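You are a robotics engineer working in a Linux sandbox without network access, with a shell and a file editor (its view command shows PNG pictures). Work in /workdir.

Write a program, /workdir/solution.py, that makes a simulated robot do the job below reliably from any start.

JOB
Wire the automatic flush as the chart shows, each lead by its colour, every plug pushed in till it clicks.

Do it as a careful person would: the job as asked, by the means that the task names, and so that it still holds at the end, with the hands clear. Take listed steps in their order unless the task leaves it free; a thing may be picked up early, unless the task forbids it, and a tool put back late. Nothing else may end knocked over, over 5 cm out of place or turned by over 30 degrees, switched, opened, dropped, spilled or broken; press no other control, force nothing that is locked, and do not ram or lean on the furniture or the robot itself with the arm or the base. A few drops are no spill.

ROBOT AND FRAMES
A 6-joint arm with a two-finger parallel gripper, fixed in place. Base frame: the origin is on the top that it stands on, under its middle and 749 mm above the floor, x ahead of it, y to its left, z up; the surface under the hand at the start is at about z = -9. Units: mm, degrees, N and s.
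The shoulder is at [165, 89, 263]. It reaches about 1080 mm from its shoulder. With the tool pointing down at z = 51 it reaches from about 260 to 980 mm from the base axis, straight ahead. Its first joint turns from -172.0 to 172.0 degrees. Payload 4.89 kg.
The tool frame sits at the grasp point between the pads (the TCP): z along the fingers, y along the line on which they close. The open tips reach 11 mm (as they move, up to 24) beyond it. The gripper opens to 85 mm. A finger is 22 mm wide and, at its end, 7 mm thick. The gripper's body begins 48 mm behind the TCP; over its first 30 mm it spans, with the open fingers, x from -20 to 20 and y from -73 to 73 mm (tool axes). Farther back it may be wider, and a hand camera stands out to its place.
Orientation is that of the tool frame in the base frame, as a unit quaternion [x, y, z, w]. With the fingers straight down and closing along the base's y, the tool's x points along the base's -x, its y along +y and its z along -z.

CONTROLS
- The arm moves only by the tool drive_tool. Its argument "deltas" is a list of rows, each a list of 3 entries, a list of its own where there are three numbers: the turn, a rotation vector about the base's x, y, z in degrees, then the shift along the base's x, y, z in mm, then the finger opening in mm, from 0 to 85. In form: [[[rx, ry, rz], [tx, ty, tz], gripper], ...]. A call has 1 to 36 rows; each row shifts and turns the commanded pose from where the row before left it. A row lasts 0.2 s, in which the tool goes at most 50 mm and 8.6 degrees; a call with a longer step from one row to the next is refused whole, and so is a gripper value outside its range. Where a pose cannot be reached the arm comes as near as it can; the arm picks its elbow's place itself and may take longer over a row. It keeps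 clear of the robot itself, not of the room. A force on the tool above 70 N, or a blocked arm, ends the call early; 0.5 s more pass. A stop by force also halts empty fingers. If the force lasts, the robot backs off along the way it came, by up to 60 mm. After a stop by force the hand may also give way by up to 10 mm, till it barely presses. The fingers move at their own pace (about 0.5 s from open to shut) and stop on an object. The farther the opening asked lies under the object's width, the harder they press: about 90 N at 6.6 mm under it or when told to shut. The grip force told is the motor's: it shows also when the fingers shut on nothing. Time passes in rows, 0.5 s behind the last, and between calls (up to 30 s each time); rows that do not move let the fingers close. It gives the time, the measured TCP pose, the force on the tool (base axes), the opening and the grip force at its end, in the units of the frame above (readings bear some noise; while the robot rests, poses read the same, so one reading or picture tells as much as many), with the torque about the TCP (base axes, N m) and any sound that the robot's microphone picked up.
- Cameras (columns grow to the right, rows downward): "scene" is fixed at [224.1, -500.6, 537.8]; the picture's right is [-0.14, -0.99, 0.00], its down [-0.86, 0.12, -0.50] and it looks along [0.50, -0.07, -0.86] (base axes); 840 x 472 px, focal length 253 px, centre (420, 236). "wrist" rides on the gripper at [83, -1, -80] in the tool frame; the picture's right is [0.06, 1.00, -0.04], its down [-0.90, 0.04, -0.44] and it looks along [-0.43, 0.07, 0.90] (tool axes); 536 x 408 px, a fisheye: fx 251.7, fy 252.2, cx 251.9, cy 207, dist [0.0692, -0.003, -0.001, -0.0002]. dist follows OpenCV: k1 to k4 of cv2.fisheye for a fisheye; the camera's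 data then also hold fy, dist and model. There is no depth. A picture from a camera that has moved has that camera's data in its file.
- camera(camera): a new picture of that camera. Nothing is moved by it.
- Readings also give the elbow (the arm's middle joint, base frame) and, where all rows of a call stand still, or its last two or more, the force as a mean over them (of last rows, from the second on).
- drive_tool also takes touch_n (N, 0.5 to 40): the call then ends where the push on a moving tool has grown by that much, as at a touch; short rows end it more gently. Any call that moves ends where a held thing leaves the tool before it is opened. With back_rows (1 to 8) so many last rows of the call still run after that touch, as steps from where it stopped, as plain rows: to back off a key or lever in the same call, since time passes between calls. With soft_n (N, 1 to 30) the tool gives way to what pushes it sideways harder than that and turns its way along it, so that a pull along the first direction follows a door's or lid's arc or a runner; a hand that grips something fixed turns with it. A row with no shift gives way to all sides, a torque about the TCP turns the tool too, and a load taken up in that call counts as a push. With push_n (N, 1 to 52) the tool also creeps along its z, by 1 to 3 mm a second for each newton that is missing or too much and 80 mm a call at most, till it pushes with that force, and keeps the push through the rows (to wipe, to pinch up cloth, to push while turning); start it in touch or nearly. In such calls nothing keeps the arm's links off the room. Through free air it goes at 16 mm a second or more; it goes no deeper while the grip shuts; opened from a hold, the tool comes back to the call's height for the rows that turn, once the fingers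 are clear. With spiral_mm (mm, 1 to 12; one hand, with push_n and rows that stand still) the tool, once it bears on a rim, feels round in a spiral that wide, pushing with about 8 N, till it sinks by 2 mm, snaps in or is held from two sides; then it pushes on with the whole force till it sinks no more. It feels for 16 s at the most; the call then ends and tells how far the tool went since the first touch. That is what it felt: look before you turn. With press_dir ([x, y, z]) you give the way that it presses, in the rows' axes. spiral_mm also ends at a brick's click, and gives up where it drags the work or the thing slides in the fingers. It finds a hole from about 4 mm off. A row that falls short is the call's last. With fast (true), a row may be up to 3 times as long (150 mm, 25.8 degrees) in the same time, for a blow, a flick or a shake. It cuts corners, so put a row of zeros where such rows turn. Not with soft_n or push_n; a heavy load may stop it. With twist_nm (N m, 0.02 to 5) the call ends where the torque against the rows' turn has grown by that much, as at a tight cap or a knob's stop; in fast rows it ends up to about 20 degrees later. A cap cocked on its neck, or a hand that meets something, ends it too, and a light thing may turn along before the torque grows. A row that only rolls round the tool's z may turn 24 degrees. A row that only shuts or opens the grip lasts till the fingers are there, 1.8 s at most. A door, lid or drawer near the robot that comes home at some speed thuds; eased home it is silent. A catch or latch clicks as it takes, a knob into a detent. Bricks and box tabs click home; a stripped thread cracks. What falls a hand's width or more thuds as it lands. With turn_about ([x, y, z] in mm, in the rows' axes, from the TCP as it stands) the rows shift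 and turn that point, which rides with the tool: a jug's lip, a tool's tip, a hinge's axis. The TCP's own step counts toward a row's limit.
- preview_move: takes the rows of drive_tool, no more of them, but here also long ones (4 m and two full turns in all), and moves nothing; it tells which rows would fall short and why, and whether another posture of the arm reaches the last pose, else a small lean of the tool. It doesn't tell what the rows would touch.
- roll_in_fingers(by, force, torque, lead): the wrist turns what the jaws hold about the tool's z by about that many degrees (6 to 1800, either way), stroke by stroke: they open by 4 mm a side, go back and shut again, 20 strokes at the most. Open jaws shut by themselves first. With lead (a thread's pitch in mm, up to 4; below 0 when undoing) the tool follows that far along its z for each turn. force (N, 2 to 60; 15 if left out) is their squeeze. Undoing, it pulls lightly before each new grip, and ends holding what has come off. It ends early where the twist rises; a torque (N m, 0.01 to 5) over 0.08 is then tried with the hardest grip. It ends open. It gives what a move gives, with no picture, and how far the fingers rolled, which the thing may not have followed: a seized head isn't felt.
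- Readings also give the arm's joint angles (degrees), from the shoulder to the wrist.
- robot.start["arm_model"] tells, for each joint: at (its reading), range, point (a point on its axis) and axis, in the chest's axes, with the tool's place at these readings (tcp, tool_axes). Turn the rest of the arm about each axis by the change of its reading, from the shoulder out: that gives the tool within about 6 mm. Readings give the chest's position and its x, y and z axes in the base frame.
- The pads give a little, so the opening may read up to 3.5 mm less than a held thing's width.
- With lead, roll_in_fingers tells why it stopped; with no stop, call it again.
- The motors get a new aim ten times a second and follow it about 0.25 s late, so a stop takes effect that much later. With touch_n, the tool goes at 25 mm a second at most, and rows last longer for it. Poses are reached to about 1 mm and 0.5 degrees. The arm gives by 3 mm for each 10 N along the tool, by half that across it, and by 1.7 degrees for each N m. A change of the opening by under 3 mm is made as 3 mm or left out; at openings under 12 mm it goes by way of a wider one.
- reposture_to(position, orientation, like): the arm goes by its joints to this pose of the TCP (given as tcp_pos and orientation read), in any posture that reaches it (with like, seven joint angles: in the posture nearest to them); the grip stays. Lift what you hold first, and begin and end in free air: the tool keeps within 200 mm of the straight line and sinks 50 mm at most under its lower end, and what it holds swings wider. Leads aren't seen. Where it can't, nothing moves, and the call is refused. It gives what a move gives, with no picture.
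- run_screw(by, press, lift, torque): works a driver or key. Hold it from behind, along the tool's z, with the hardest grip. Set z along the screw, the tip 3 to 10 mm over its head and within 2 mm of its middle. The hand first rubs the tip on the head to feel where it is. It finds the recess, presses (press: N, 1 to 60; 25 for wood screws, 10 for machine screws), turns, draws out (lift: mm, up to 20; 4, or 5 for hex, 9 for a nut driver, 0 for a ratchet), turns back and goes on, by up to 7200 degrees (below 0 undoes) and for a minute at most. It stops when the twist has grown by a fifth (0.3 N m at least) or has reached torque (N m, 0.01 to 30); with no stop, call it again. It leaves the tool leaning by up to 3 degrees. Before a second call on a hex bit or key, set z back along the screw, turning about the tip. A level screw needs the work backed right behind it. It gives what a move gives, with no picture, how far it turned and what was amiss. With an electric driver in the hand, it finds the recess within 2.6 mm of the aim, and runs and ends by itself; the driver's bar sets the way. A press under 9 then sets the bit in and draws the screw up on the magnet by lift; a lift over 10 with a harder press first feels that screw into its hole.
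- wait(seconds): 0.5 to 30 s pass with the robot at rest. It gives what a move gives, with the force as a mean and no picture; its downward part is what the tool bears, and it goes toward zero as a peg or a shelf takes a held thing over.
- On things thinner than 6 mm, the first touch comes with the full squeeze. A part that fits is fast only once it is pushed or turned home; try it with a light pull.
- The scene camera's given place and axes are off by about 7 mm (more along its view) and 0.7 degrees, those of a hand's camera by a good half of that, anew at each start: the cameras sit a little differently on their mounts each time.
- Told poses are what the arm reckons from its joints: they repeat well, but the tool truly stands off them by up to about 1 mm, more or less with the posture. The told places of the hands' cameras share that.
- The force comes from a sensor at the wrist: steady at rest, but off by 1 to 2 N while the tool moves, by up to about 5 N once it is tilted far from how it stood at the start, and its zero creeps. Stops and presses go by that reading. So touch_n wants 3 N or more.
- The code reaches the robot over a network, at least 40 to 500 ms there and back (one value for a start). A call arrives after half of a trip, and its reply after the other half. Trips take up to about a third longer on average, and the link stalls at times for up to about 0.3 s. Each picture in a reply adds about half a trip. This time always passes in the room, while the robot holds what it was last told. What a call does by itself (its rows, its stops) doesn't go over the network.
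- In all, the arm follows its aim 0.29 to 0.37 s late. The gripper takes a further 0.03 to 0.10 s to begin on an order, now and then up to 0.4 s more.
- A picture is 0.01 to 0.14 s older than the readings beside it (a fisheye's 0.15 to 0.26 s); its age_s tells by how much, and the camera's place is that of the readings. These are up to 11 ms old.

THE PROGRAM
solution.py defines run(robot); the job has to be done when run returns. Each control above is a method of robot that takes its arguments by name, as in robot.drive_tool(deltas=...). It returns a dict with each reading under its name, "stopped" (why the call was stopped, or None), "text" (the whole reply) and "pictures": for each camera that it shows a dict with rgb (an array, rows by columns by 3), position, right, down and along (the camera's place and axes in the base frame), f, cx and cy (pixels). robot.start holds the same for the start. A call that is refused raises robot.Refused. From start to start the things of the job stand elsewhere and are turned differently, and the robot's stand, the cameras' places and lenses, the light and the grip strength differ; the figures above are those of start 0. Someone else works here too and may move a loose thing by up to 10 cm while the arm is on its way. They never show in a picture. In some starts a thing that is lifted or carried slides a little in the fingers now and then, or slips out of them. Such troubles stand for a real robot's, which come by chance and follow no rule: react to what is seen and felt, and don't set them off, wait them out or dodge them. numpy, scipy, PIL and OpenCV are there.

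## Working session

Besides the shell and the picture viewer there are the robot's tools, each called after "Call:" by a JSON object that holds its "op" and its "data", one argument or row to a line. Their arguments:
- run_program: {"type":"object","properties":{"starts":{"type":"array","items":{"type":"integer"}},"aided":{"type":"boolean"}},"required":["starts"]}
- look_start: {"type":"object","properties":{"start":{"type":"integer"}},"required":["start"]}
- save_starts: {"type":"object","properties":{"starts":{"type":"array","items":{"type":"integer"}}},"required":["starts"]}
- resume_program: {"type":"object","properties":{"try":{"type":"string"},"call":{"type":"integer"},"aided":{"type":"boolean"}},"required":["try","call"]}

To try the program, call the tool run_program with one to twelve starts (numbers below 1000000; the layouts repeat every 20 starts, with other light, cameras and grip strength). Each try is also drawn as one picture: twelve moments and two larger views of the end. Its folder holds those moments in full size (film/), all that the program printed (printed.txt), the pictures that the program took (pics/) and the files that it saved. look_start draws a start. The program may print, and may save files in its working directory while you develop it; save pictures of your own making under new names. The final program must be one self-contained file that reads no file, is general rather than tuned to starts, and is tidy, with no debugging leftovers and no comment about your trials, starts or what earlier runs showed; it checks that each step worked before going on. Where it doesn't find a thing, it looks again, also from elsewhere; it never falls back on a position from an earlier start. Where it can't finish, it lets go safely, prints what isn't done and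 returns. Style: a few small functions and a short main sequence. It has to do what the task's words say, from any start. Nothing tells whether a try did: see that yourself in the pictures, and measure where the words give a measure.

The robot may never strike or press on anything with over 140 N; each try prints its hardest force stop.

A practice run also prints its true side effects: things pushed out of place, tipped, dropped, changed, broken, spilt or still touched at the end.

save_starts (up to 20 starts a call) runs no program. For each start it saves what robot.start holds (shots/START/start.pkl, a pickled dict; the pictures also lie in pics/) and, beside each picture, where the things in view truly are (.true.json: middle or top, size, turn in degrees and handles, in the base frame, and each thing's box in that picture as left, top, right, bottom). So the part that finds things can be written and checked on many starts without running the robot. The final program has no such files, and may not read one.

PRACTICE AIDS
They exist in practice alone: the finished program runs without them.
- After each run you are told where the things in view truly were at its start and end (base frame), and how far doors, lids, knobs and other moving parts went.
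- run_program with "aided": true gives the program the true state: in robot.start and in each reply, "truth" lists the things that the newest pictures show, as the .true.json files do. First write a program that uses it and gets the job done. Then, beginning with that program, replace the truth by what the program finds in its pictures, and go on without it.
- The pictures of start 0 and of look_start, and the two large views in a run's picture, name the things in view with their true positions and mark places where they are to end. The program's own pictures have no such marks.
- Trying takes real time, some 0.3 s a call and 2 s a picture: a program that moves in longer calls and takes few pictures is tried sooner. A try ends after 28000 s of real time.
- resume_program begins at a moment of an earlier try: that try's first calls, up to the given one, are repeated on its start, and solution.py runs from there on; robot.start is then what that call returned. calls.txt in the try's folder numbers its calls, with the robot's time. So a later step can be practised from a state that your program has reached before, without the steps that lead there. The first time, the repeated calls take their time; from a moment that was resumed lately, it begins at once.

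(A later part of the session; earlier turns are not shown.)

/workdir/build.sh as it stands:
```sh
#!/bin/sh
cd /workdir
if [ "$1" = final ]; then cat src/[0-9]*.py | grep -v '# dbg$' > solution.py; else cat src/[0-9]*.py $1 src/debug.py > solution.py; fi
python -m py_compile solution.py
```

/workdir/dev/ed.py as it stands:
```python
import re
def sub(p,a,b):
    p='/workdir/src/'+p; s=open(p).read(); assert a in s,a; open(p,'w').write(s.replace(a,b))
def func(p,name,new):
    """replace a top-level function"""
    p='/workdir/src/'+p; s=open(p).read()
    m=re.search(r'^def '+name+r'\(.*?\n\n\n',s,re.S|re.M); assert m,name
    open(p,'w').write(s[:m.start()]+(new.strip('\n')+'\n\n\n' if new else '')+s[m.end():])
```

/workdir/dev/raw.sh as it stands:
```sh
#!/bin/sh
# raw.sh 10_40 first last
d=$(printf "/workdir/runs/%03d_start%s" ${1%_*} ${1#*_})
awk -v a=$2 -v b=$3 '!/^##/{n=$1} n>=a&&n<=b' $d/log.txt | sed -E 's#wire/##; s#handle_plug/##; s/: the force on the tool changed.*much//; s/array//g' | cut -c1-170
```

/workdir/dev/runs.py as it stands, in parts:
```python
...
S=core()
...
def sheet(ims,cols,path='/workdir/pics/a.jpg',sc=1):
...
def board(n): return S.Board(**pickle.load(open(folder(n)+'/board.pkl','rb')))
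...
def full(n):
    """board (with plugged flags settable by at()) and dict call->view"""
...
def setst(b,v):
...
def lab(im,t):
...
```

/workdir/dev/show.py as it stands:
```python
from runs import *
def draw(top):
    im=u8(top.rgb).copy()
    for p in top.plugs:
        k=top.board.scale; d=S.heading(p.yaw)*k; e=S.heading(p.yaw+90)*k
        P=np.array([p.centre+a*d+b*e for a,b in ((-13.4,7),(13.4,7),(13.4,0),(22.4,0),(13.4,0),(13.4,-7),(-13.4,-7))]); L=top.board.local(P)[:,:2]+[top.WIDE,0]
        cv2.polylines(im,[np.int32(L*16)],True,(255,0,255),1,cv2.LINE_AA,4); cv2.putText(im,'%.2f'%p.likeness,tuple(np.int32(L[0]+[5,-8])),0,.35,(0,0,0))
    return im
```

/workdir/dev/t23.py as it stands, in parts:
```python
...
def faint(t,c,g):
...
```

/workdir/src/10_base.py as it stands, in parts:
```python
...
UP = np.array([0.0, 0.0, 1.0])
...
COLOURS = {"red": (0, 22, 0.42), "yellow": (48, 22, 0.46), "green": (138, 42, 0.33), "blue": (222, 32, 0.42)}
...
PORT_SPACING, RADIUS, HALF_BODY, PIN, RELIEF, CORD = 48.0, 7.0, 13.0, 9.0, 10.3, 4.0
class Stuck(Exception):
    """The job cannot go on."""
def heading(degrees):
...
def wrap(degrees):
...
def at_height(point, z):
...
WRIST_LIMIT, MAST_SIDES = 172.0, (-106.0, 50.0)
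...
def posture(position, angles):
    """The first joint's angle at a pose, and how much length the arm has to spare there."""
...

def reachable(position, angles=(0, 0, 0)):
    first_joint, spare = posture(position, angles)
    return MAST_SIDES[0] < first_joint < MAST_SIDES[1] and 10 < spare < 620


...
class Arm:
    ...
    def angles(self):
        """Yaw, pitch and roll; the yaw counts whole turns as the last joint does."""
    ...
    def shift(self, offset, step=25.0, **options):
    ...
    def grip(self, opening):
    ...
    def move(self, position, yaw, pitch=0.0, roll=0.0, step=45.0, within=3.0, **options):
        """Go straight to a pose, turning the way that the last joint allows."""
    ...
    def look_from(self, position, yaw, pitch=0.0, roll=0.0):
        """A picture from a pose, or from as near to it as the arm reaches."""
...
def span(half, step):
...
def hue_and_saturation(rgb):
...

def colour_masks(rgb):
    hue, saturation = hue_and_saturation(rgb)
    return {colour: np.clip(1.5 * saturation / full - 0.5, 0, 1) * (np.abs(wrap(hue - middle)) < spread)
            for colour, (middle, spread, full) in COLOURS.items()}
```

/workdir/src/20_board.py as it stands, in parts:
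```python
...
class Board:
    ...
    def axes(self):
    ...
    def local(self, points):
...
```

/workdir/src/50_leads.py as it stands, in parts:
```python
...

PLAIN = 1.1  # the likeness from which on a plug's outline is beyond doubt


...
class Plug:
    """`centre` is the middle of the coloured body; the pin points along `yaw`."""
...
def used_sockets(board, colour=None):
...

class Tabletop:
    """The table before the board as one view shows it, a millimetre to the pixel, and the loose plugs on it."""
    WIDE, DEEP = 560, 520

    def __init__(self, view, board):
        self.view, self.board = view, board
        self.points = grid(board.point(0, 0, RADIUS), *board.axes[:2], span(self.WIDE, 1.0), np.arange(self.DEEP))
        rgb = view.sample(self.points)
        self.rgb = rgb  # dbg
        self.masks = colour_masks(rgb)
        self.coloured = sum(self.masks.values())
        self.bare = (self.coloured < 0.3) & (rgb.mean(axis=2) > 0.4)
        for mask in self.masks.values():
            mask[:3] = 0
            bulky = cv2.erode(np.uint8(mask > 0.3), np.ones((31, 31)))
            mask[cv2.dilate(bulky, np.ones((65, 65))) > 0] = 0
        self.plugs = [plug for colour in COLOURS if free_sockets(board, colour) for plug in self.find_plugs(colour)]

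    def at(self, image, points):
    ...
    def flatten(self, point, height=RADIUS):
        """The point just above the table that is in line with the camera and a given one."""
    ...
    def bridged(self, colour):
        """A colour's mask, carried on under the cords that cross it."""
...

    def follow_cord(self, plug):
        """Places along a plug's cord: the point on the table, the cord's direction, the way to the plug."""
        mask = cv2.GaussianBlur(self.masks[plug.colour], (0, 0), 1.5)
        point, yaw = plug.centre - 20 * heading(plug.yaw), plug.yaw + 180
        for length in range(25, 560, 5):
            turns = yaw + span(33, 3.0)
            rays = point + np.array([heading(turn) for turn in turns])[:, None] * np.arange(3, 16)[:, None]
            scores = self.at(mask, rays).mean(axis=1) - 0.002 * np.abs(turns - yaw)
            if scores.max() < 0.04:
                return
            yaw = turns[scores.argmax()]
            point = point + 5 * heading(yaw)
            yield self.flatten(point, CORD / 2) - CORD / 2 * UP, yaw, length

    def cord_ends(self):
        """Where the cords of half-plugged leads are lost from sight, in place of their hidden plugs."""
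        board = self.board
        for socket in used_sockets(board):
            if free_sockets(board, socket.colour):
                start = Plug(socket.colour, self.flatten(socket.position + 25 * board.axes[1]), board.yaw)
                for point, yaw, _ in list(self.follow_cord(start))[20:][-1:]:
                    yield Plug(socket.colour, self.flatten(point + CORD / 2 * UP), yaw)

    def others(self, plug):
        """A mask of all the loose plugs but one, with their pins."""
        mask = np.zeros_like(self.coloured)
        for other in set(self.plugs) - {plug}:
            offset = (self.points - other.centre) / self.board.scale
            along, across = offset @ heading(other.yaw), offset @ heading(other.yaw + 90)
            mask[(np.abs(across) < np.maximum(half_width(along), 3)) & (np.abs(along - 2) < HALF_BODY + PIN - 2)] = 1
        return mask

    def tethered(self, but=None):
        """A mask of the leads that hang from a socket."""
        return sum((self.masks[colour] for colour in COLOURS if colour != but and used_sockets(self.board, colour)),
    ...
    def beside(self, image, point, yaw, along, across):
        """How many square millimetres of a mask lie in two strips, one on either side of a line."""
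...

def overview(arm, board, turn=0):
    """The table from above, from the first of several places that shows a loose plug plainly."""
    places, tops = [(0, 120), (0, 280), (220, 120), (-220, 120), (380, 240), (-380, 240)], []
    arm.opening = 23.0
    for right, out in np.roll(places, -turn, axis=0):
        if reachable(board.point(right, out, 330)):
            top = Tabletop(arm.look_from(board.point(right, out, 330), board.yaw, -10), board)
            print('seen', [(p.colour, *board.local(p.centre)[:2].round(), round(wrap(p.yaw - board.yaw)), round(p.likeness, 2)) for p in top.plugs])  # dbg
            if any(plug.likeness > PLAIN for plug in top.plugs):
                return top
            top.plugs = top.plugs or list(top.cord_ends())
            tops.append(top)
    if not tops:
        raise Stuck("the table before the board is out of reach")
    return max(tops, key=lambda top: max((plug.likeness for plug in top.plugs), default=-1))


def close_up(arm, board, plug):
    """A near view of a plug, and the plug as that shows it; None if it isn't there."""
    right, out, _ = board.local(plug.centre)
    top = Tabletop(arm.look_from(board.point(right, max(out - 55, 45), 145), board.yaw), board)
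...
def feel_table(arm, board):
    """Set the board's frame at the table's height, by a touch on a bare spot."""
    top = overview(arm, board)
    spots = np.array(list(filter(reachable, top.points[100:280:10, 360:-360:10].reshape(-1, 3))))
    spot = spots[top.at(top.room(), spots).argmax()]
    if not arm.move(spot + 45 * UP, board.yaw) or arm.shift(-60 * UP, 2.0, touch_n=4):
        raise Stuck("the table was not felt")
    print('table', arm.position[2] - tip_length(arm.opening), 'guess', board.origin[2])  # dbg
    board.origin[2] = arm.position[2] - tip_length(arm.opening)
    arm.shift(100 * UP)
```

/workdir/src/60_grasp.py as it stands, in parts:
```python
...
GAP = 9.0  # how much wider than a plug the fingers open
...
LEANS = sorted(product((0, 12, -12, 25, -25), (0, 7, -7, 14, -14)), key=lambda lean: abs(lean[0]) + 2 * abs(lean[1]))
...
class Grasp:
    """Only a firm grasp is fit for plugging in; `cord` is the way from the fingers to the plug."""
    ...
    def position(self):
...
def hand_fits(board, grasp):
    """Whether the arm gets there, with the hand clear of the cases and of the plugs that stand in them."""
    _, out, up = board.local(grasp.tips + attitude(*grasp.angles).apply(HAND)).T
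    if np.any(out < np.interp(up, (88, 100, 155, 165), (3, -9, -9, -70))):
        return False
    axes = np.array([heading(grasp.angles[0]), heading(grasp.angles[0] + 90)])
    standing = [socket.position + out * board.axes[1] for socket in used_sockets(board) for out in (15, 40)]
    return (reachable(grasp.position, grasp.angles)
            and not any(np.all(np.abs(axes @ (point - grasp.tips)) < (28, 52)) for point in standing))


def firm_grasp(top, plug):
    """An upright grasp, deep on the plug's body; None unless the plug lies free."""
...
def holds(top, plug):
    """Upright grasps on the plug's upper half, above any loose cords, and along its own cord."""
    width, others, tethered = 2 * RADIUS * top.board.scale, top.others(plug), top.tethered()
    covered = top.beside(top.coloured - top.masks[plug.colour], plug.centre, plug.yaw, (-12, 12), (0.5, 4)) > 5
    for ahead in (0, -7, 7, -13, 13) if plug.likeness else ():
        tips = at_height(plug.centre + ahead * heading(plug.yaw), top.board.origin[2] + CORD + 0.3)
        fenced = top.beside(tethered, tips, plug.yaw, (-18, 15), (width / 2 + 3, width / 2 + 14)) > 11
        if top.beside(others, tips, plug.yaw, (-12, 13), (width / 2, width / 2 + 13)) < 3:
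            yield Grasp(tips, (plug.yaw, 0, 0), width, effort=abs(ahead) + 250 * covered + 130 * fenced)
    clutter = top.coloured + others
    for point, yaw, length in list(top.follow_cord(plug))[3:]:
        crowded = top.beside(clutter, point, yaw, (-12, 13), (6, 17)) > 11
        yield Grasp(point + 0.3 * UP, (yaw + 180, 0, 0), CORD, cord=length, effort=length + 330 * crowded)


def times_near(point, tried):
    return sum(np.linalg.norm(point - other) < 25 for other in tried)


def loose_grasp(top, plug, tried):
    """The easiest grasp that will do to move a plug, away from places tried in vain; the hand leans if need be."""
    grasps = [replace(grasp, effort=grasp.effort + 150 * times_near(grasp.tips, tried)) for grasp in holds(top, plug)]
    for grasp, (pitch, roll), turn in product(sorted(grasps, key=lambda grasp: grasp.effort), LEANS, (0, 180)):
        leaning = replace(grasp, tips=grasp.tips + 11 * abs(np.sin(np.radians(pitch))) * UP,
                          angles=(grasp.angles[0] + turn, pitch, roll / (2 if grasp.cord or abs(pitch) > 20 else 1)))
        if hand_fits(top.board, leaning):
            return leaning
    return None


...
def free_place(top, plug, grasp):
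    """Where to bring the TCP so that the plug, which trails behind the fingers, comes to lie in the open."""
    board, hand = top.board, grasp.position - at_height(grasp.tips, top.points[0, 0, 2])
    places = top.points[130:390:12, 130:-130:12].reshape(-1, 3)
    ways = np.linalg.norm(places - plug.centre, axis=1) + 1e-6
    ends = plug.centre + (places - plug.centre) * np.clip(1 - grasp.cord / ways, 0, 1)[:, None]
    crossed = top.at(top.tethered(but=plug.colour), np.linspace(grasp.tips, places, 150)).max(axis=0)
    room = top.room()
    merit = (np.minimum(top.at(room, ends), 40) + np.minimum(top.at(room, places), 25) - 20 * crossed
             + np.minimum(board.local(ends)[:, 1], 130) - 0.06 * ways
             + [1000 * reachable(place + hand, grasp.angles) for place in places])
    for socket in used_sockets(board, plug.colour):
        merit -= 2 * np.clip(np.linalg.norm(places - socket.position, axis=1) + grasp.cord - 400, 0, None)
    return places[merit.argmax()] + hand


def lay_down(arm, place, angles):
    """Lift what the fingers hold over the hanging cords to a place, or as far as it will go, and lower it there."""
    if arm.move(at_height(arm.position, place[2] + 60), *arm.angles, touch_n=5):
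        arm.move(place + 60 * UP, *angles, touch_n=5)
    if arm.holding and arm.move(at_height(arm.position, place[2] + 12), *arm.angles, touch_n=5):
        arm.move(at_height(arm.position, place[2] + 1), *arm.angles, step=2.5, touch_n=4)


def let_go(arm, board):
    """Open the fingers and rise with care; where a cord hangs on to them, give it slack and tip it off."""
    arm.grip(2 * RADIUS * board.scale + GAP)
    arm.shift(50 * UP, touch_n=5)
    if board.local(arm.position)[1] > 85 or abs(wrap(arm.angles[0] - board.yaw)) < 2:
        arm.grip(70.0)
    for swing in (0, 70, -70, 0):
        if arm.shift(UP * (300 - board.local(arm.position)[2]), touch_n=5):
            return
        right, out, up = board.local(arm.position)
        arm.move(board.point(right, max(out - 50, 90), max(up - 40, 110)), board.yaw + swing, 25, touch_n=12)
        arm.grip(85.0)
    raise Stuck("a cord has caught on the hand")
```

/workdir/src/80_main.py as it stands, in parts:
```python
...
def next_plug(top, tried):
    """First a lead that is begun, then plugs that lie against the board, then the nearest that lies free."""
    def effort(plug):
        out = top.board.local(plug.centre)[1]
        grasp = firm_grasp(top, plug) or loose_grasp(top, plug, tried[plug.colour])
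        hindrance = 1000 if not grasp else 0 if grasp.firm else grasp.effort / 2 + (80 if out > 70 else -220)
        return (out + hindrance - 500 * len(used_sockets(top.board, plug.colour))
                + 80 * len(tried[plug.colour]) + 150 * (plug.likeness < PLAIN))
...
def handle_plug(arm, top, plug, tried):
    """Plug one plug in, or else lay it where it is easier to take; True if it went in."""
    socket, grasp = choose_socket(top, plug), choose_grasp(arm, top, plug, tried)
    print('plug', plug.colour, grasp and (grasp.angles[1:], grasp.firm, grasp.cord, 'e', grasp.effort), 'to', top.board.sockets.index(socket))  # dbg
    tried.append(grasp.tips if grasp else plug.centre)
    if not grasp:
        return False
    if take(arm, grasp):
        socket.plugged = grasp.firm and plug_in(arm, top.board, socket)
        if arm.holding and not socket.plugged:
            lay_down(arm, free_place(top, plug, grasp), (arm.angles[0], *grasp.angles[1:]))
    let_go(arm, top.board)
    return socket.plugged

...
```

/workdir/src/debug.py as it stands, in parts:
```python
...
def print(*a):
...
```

```bash
cd /workdir/dev; cp -r ../src ../src_024; python - <<'EOF'
from ed import *
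sub('10_base.py','''def colour_masks(rgb):
    hue, saturation = hue_and_saturation(rgb)
    return {colour: np.clip(1.5 * saturation / full - 0.5, 0, 1)''','''def colour_masks(rgb, floor=0.5):
    hue, saturation = hue_and_saturation(rgb)
    return {colour: np.clip(1.5 * saturation / full - floor, 0, 1)''')
func('10_base.py','reachable','''def leeway(position, angles=(0, 0, 0)):
    """Roughly how far a pose lies inside the arm's reach; below 0 outside it."""
    first_joint, spare = posture(position, angles)
    return min(7 * (first_joint - MAST_SIDES[0]), 7 * (MAST_SIDES[1] - first_joint), spare - 10, 620 - spare)
''')
f='50_leads.py'
sub(f,"PLAIN = 1.1  # the likeness from which on a plug's outline is beyond doubt\n","PLAIN = 0.97  # the likeness from which on a plug's outline is beyond doubt\nLEAD = 535  # a lead's length from plug to plug\n")
sub(f,"        self.masks = colour_masks(rgb)\n","        self.masks, self.faint = colour_masks(rgb), colour_masks(cv2.GaussianBlur(rgb, (0, 0), 1.2), 0.3)\n")
a=open('/workdir/src/'+f).read()
i,j=a.index('    def follow_cord'),a.index('    def others')
a=a[:i]+'''    def follow_cord(self, plug):
        """Places along a plug's cord: the point on the table, the cord's direction, the way to the plug."""
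        mask = cv2.GaussianBlur(self.bridged(plug.colour) + self.faint[plug.colour], (0, 0), 1.5)
        point, yaw, ahead = plug.centre - 20 * heading(plug.yaw), plug.yaw + 180, np.arange(3, 32)
        for length in range(25, LEAD - 30, 5):
            turns = yaw + span(33, 3.0)
            rays = point + np.array([heading(turn) for turn in turns])[:, None] * ahead[:, None]
            scores = self.at(mask, rays) @ np.where(ahead < 16, 1, 0.15) * (1 - 0.006 * np.abs(turns - yaw))
            if scores.max() < 0.3:
                return
            yaw = turns[scores.argmax()]
            point = point + 5 * heading(yaw)
            if self.at(mask, point[None])[0] > 0.1:
                yield self.flatten(point, CORD / 2) - CORD / 2 * UP, yaw, length

    def standing(self, colour):
        """The plugs of a colour that stand in their sockets, where the view shows them against the table."""
        return [Plug(colour, self.flatten(socket.position + 20 * self.board.axes[1]), self.board.yaw)
                for socket in used_sockets(self.board, colour)]

    def cord(self, plug):
        """Places along a plug's cord; from where it is lost from sight, as followed from the lead's other end."""
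        places = list(self.follow_cord(plug))
        mates = [other for other in self.plugs if other.colour == plug.colour and other is not plug]
        lost = places[-1][2] if places else 0
        return places + [(point, yaw + 180, LEAD - length) for mate in mates + self.standing(plug.colour)
                         for point, yaw, length in self.follow_cord(mate) if lost < LEAD - length < LEAD - 60]

    def cord_ends(self):
        """Where the cords of begun leads are lost from sight, in place of their hidden plugs."""
        return [Plug(colour, self.flatten(point + CORD / 2 * UP), yaw) for colour in begun(self.board)
                for point, yaw, _ in list(self.follow_cord(*self.standing(colour)))[20:][-1:]]

'''+a[j:]
open('/workdir/src/'+f,'w').write(a)
sub(f,'''class Tabletop:''','''def begun(board):
    return [colour for colour in COLOURS if len(used_sockets(board, colour)) == 1]


class Tabletop:''')
func(f,'overview','''def overview(arm, board, turn=0):
    """The table from above, from the first of several places that plainly shows a loose plug, of a begun lead best."""
    def worth(top):
        return max((min(plug.likeness, PLAIN) + (plug.colour in (begun(board) or COLOURS)) for plug in top.plugs),
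                   default=-1)

    places, tops = [(0, 120), (0, 280), (220, 120), (-220, 120), (380, 240), (-380, 240)], []
    arm.opening = 23.0
    for right, out in np.roll(places, -turn, axis=0):
        if leeway(board.point(right, out, 330)) > 0:
            top = Tabletop(arm.look_from(board.point(right, out, 330), board.yaw, -10), board)
            print('seen', [(p.colour, *board.local(p.centre)[:2].round(), round(wrap(p.yaw - board.yaw)), round(p.likeness, 2)) for p in top.plugs])  # dbg
            if worth(top) >= PLAIN + 1:
                return top
            top.plugs = top.plugs or top.cord_ends()
            tops.append(top)
    if not tops:
        raise Stuck("the table before the board is out of reach")
    return max(tops, key=worth)
''')
sub(f,"np.array(list(filter(reachable, top.points[100:280:10, 360:-360:10].reshape(-1, 3))))","np.array([spot for spot in top.points[100:280:10, 360:-360:10].reshape(-1, 3) if leeway(spot) > 30])")
f='60_grasp.py'
sub(f,"return (reachable(grasp.position, grasp.angles)\n","return (leeway(grasp.position, grasp.angles) > 0\n")
sub(f,'''    for point, yaw, length in list(top.follow_cord(plug))[3:]:
        crowded = top.beside(clutter, point, yaw, (-12, 13), (6, 17)) > 11
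        yield Grasp(point + 0.3 * UP, (yaw + 180, 0, 0), CORD, cord=length, effort=length + 330 * crowded)
''','''    for point, yaw, length in top.cord(plug):
        crowded = top.beside(clutter, point, yaw, (-12, 13), (6, 17)) > 11
        if length >= 40:
            yield Grasp(point + 0.3 * UP, (yaw + 180, 0, 0), CORD, cord=length, effort=length + 330 * crowded)
''')
sub(f,'''    grasps = [replace(grasp, effort=grasp.effort + 150 * times_near(grasp.tips, tried)) for grasp in holds(top, plug)]
''','''    grasps = list(holds(top, plug))
    for grasp in grasps:
        grasp.effort += 150 * times_near(grasp.tips, tried) + 150 * (leeway(grasp.position) < 0)
''')
sub(f,"[1000 * reachable(place + hand, grasp.angles) for place in places])","np.interp([leeway(place + hand) for place in places], (0, 30, 80), (-1000, -50, 0)))")
sub(f,"+ grasp.cord - 400, 0, None)","+ grasp.cord + 100 - LEAD, 0, None)")
sub('80_main.py',"out + hindrance - 500 * len(used_sockets(top.board, plug.colour))","out + hindrance - 500 * (plug.colour in begun(top.board))")
EOF
grep -n "reachable" ../src/[0-9]*.py; cat > t24.py <<'EOF'
from show import *
from collections import defaultdict
import time
ims=[];C={}
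for a in sys.argv[1:]:
    n,k=a.split(':')
    if n not in C: C[n]=full(n)
    b,V=C[n]; v=V[max(x for x in V if x<=int(k))]; setst(b,v); t0=time.time(); t=S.Tabletop(v,b); im=draw(t); px=lambda p: tuple(np.int32(b.local(p)[:2]+[560,0]))
    nx=S.next_plug(t,defaultdict(list)); dt=time.time()-t0
    for p in t.plugs:
        g=S.firm_grasp(t,p) or S.loose_grasp(t,p,[])
        if g and g.firm: cv2.circle(im,px(g.tips),16,(0,160,0),1+2*(p is nx)); continue
        for q,_,_ in t.cord(p): cv2.circle(im,px(q),0,(255,255,255))
        if g: cv2.arrowedLine(im,px(g.tips),px(S.free_place(t,p,g)),(0,0,0),1+(p is nx),tipLength=.05)
        print(a,p.colour,b.local(p.centre).round(),g and (g.angles[1:],g.cord,g.effort),f'{dt:.1f}s')
    ims.append(lab(im[:408,120:1000],a))
sheet(ims,2)
EOF
python t24.py 24_103:50 24_103:126 24_103:277 24_109:260 24_109:308 24_109:340
```

```text
24_103:50 yellow [ 71. 117.   7.] ((0, 0.0), 0.0, 13) 2.4s
24_103:50 green [-57.  83.   7.] ((0, 0.0), 0.0, 0) 2.4s
24_103:50 blue [93.  8.  7.] ((12, -7.0), 250, 250) 2.4s
24_103:126 red [-77. 227.   7.] ((0, 0.0), 60, 60) 1.4s
24_103:126 blue [93.  8.  7.] ((12, -7.0), 250, 250) 1.4s
24_103:277 green [38.  7.  7.] ((0, 0.0), 185, 185) 0.8s
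24_103:277 blue [83.  7.  7.] None 0.8s
24_109:260 yellow [-200.  217.    7.] ((0, 0.0), 0.0, 13) 1.4s
24_109:260 yellow [-170.  225.    7.] ((0, 0.0), 0.0, 7) 1.4s
24_109:260 blue [206. 155.   7.] ((0, 0.0), 0.0, 13) 1.4s
24_109:308 yellow [-249.  302.    7.] ((0, 0.0), 75, 75) 1.1s
24_109:308 blue [206. 155.   7.] ((0, 0.0), 0.0, 7) 1.1s
24_109:340 yellow [-185.  368.    7.] ((0, 0.0), 90, 90) 1.0s
24_109:340 blue [206. 155.   7.] ((0, 0.0), 0.0, 7) 1.0s
```

View /workdir/pics/a.jpg

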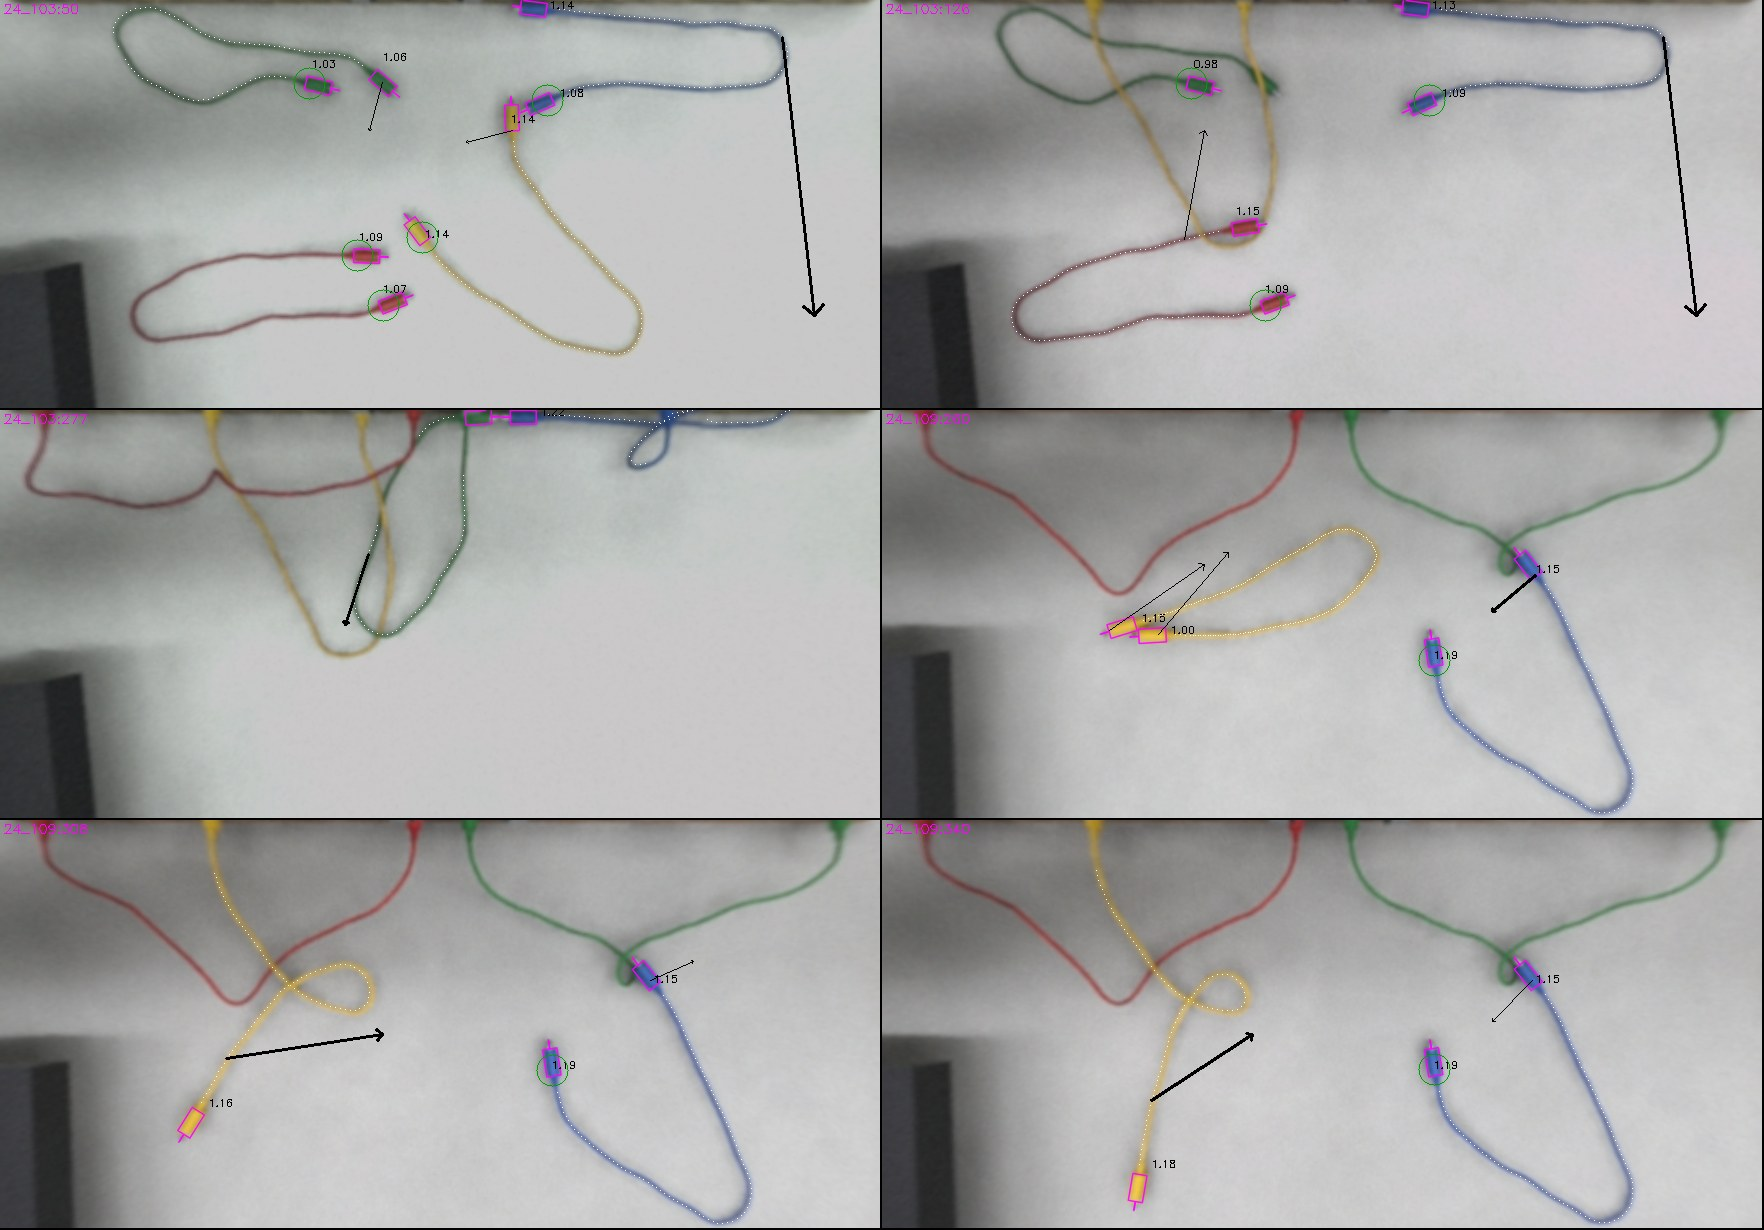

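```bash
cd /workdir/dev; python - <<'EOF'
from ed import *
f='60_grasp.py'
sub(f,'''    return (leeway(grasp.position, grasp.angles) > 0
            and not any(np.all(np.abs(axes @ (point - grasp.tips)) < (28, 52)) for point in standing))
''','''    half_hand = 28, max(52, 45 + grasp.width / 2)
    return (leeway(grasp.position, grasp.angles) > 0
            and not any(np.all(np.abs(axes @ (point - grasp.tips)) < half_hand) for point in standing))
''')
sub(f,'''def times_near(point, tried):''','''def end_grasp(board, plug):
    """A grasp on the two ends of a plug's body, above its pin and cord, for a plug that lies along the board."""
    yaw = board.yaw + (plug.yaw - board.yaw) % 180 - 90
    tips = at_height(plug.centre - 8.5 * heading(yaw), board.origin[2] + 1.3 * RADIUS * board.scale)
    return Grasp(tips, (yaw, 14, 0), 2 * HALF_BODY * board.scale, effort=140)


def leanings(grasp):
    """A grasp and, if it is upright, the same with the hand turned round or leaning, the least lean first."""
    yield grasp
    for (pitch, roll), turn in () if grasp.angles[1] else product(LEANS, (0, 180)):
        yield replace(grasp, tips=grasp.tips + 11 * abs(np.sin(np.radians(pitch))) * UP,
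                      angles=(grasp.angles[0] + turn, pitch, roll / (2 if grasp.cord or abs(pitch) > 20 else 1)))


def times_near(point, tried):''')
func(f,'loose_grasp','''def loose_grasp(top, plug, tried):
    """The easiest grasp that will do to move a plug, away from places tried in vain."""
    grasps = list(holds(top, plug))
    if plug.likeness and top.board.local(plug.centre)[1] < 40:
        grasps.append(end_grasp(top.board, plug))
    for grasp in grasps:
        grasp.effort += 150 * times_near(grasp.tips, tried) + 150 * (leeway(grasp.position) < 0)
    return next((leaning for grasp in sorted(grasps, key=lambda grasp: grasp.effort)
                 for leaning in leanings(grasp) if hand_fits(top.board, leaning)), None)
''')
func(f,'lay_down','''def lay_down(arm, place, angles, pull=6):
    """Lift what the fingers hold over the hanging cords to a place, or as far as it will go, and lower it there."""
    arm.move(at_height(arm.position, place[2] + 60), *arm.angles, touch_n=pull)
    arm.move(at_height(place, arm.position[2]), *angles, touch_n=pull)
    if arm.holding and arm.move(at_height(arm.position, place[2] + 12), *arm.angles, touch_n=6):
        arm.move(at_height(arm.position, place[2] + 1), *arm.angles, step=2.5, touch_n=4)
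''')
sub(f,'''    arm.grip(2 * RADIUS * board.scale + GAP)
    arm.shift(50''','''    if not arm.opening:
        arm.grip(max(arm.state["width"], 2 * RADIUS * board.scale) + GAP)
    arm.shift(50''')
sub('80_main.py',"(arm.angles[0], *grasp.angles[1:]))","(arm.angles[0], *grasp.angles[1:]), min(4 + 2 * len(tried), 12))")
EOF
cat mkres.py; python t24.py 24_103:50 24_103:277 24_103:280 24_113:72 24_113:75 24_115:75 24_111:163 24_107:53
```

```text
"""mkres.py 12_46 200 'body code'  -> src/t_resume.py, built"""
from runs import *
import subprocess,textwrap
n,k,body=sys.argv[1],int(sys.argv[2]),sys.argv[3]
b,V=full(n); v=V[max(x for x in V if x<=k)]; setst(b,v)
m=pickle.load(open(folder(n)+'/board.pkl','rb'))['mount']
tcp=np.array(v.rec['state']['tcp_pos']); eye,gaze=v.tool.inv().apply([v.picture['position']-tcp,v.picture['along']])
A=lambda a:'np.array(%r)'%[float(x) for x in a]
src=f'''
def run(robot):
    arm = Arm.__new__(Arm); arm.robot, arm.state = robot, robot.start
    arm.mount_error, arm.eye, arm.gaze = {A(m)}, {A(eye)}, {A(gaze)}
    arm.opening = 0.0 if robot.start['gripper_force'] > 12 else robot.start['width']
    board = Board({A(b.origin)}, {float(b.yaw)}, {float(b.length)}, {float(b.scale)}, ({''.join(f"Socket({A(s.position)}, {s.colour!r}, {bool(s.plugged)}), " for s in b.sockets)}))
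'''+textwrap.indent(body,'    ')+'\n'
open('/workdir/src/t_resume.py','w').write(src); subprocess.run(['/workdir/build.sh','src/t_resume.py'])
24_103:50 yellow [ 71. 117.   7.] ((0, 0), 0.0, 13) 2.3s
24_103:50 green [-57.  83.   7.] ((0, 0), 0.0, 0) 2.3s
24_103:50 blue [93.  8.  7.] ((12, -7.0), 250, 250) 2.3s
24_103:277 green [38.  7.  7.] ((0, 0), 185, 185) 0.7s
24_103:277 blue [83.  7.  7.] ((14, 0), 0.0, 140) 0.7s
24_103:280 green [35.  7.  7.] ((0, 0), 125, 125) 0.9s
24_103:280 blue [81.  7.  7.] ((14, 0), 0.0, 140) 0.9s
24_113:72 red [-69. 215.   7.] ((0, 0), 85, 85) 2.9s
24_113:72 red [-55. 226.   7.] ((0, 0), 90, 90) 2.9s
24_113:72 green [-202.    8.    7.] ((14, 0), 0.0, 140) 2.9s
24_113:72 green [-239.   85.    7.] ((0, 0), 0.0, 7) 2.9s
24_113:72 blue [-224.  122.    7.] ((0, 0), 0.0, 0) 2.9s
24_113:75 yellow [ 10. 185.   7.] ((0, 0), 0.0, 0) 2.3s
24_113:75 green [-239.   84.    7.] ((0, 0), 0.0, 0) 2.3s
24_113:75 green [-201.    8.    7.] ((14, 0), 0.0, 140) 2.3s
24_115:75 yellow [ 95. 186.   7.] ((0, 0), 0.0, 7) 1.8s
24_115:75 blue [125.  17.   7.] ((25, -7.0), 45, 45) 1.8s
24_115:75 blue [ 91. 163.   7.] ((0, 0), 40, 40) 1.8s
24_111:163 red [ 31. 257.   7.] ((0, 0), 0.0, 0) 2.5s
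24_111:163 yellow [33. 91.  7.] ((0, 0), 45, 45) 2.5s
24_111:163 green [337.  21.   7.] ((12, -14.0), 0.0, 13) 2.5s
24_111:163 blue [143.  79.   7.] ((0, 0), 0.0, 0) 2.5s
24_111:163 blue [121. 132.   7.] ((0, 0), 0.0, 130) 2.5s
24_107:53 red [-56. 195.   7.] ((0, 0), 60, 60) 2.4s
24_107:53 red [-48. 193.   7.] ((0, 0), 70, 70) 2.4s
24_107:53 yellow [ 22. 185.   7.] ((0, 0), 0.0, 7) 2.4s
24_107:53 green [-58.  90.   7.] ((0, 0), 0.0, 0) 2.4s
24_107:53 blue [204.  22.   7.] ((25, 0.0), 40, 40) 2.4s
```

```bash
cd /workdir/dev; ./raw.sh 24_103 272 277 | cut -c1-100; python mkres.py 24_103 277 'global ROUNDS
ROUNDS = 12
wire(arm, board)'
```

```text
272 let_go/shift 536.4 [384.6, -189.0, 116.9] q7 -45.0 F [-0.3, -0.1, -0.3] T  g 0 w 22.7  
273 let_go/grip/shift 537.7 [384.6, -189.0, 116.8] q7 -45.0 F [-0.28, 0.05, -0.24] T  g 0 w 70.4  
274 let_go/shift 545.6 [384.9, -189.4, 298.9] q7 -45.0 F [0.0, 0.3, -0.7] T  g 0 w 70.4  
## RESULT red True 11111010 545.6
275 overview/look_from/move 548.9 [251.6, -530.8, 328.2] q7 -73.7 F [-0.8, 0.3, 0.1] T  g 0 w 22.7  
276 overview/look_from/shift 550.6 [251.6, -530.9, 328.1] q7 -73.7 F [-0.54, 0.41, -0.01] T  g 0 w 2
277 PIC 38 overview/look_from/look
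## seen [('green', 38.0, 7.0, -86, 1.03), ('blue', 83.0, 7.0, 90, 1.22)]
```

Call:
{"op": "resume_program", "data": {
  "try": "024_start103",
  "call": 276
}}

```text
start 103: the program ran to its end; ended at 1081 s after 246 calls; force stops 0; side effects: none; picture: runs/025_start103/film.png
truly, at the start (base frame, mm): yellow lead middle [82.0, -628.0, 1.0]; yellow plug middle [142.0, -497.0, 5.0], turned -59.0 degrees; yellow plug middle [244.0, -602.0, 5.0], turned -92.0 degrees; red lead middle [93.0, -313.0, 1.0]; red plug middle [74.0, -465.0, 5.0], turned 16.0 degrees; red plug middle [123.0, -444.0, 5.0], turned -7.0 degrees; green lead middle [336.0, -317.0, 1.0]; green plug middle [298.0, -413.0, 5.0], turned -19.0 degrees; green plug middle [294.0, -477.0, 5.0], turned 134.0 degrees; blue lead middle [294.0, -774.0, 1.0]; blue plug middle [257.0, -632.0, 5.0], turned -163.0 degrees; blue plug middle [351.0, -634.0, 5.0], turned -10.0 degrees
truly, at the end (base frame, mm): yellow lead middle [235.0, -412.0, 19.0]; yellow plug middle [377.0, -338.0, 47.0], turned -91.0 degrees; yellow plug middle [364.0, -473.0, 47.0], turned -91.0 degrees; red lead middle [317.0, -315.0, 30.0]; red plug middle [392.0, -189.0, 48.0], turned -91.0 degrees; red plug middle [359.0, -519.0, 47.0], turned -96.0 degrees; green lead middle [216.0, -593.0, 23.0]; green plug middle [355.0, -566.0, 47.0], turned 91.0 degrees; green plug middle [223.0, -699.0, 7.0], turned -27.0 degrees; blue lead middle [218.0, -792.0, 8.0]; blue plug middle [336.0, -746.0, 47.0], turned 141.0 degrees; blue plug middle [262.0, -675.0, 5.0], turned 134.0 degrees
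```

```bash
cd /workdir/dev; python sm.py 25_103 | cut -c1-260; python tv.py $(grep "PIC.*wire/overview" ../runs/025_start103/log.txt | awk '{print "25_103:"$1}' | awk 'NR==2||NR==3||NR==4||NR==6||NR==8||NR==12')
```

```text
== 25_103
6 blue 81 6 89 127 blue 14 0 False 0 e 140 to 5 w0.0 x
21 green 36 7 -86 119 green 0 0 False 195 e 195 to 7 w3.2 x
40 blue 92 7 89 126 blue 14 0 False 0 e 290 to 5 w0.0 [45 grip 0.0  1: the held thing left the tool; the comm] x
55 blue 105  7 89 126 blue 14 0 False 0 e 440 to 5 w0.0 x
70 blue 115  7 86 125 blue 14 0 False 0 e 440 to 5 w0.0 x
84 blue 126  7 86 125 blue 14 0 False 0 e 440 to 5 w0.0 x
101 green -19 15 -67 114 green 0 0 False 125 e 125 to 7 w3.2 x
120 green 14 116 101 123 green 0 0 True 0 e 0 to 7 w13.6 n-0.25 miss(21N -0.6,0.4 27.6>26.8) miss(37N -0.1,3.2 29.6>13.8) w0.0 x
174 blue 135  7 84 125 blue 14 0 False 0 e 440 to 5 w0.0 x
191 green 352  7 -8 95 green 0 0 False 75 e 75 to 7 w2.4 x
213 green 162  58 -84 124 green 0 7 False 0 e 0 to 7 w13.1 x
232 blue 144  8 81 123 blue 12 -7 False 175 e 175 to 5 [237 take 16.3  1: touch a] w1.6 x
246  ## CRASH Traceback (most recent call last):
File "solution.py", line 1075, in run
try: _run(_Spy(robot))
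~~~~^^^^^^^^^^^^^
File "solution.py", line 1041, in run
wire(arm, board)
~~~~^^^^^^^^^^^^
File "solution.py", line 1016, in wire
raise Stuck("these plugs are not in: " + ", ".join(socket.colour for socket in free_sockets(board)))
<run_path>.Stuck: these plugs are not in: blue, green
```

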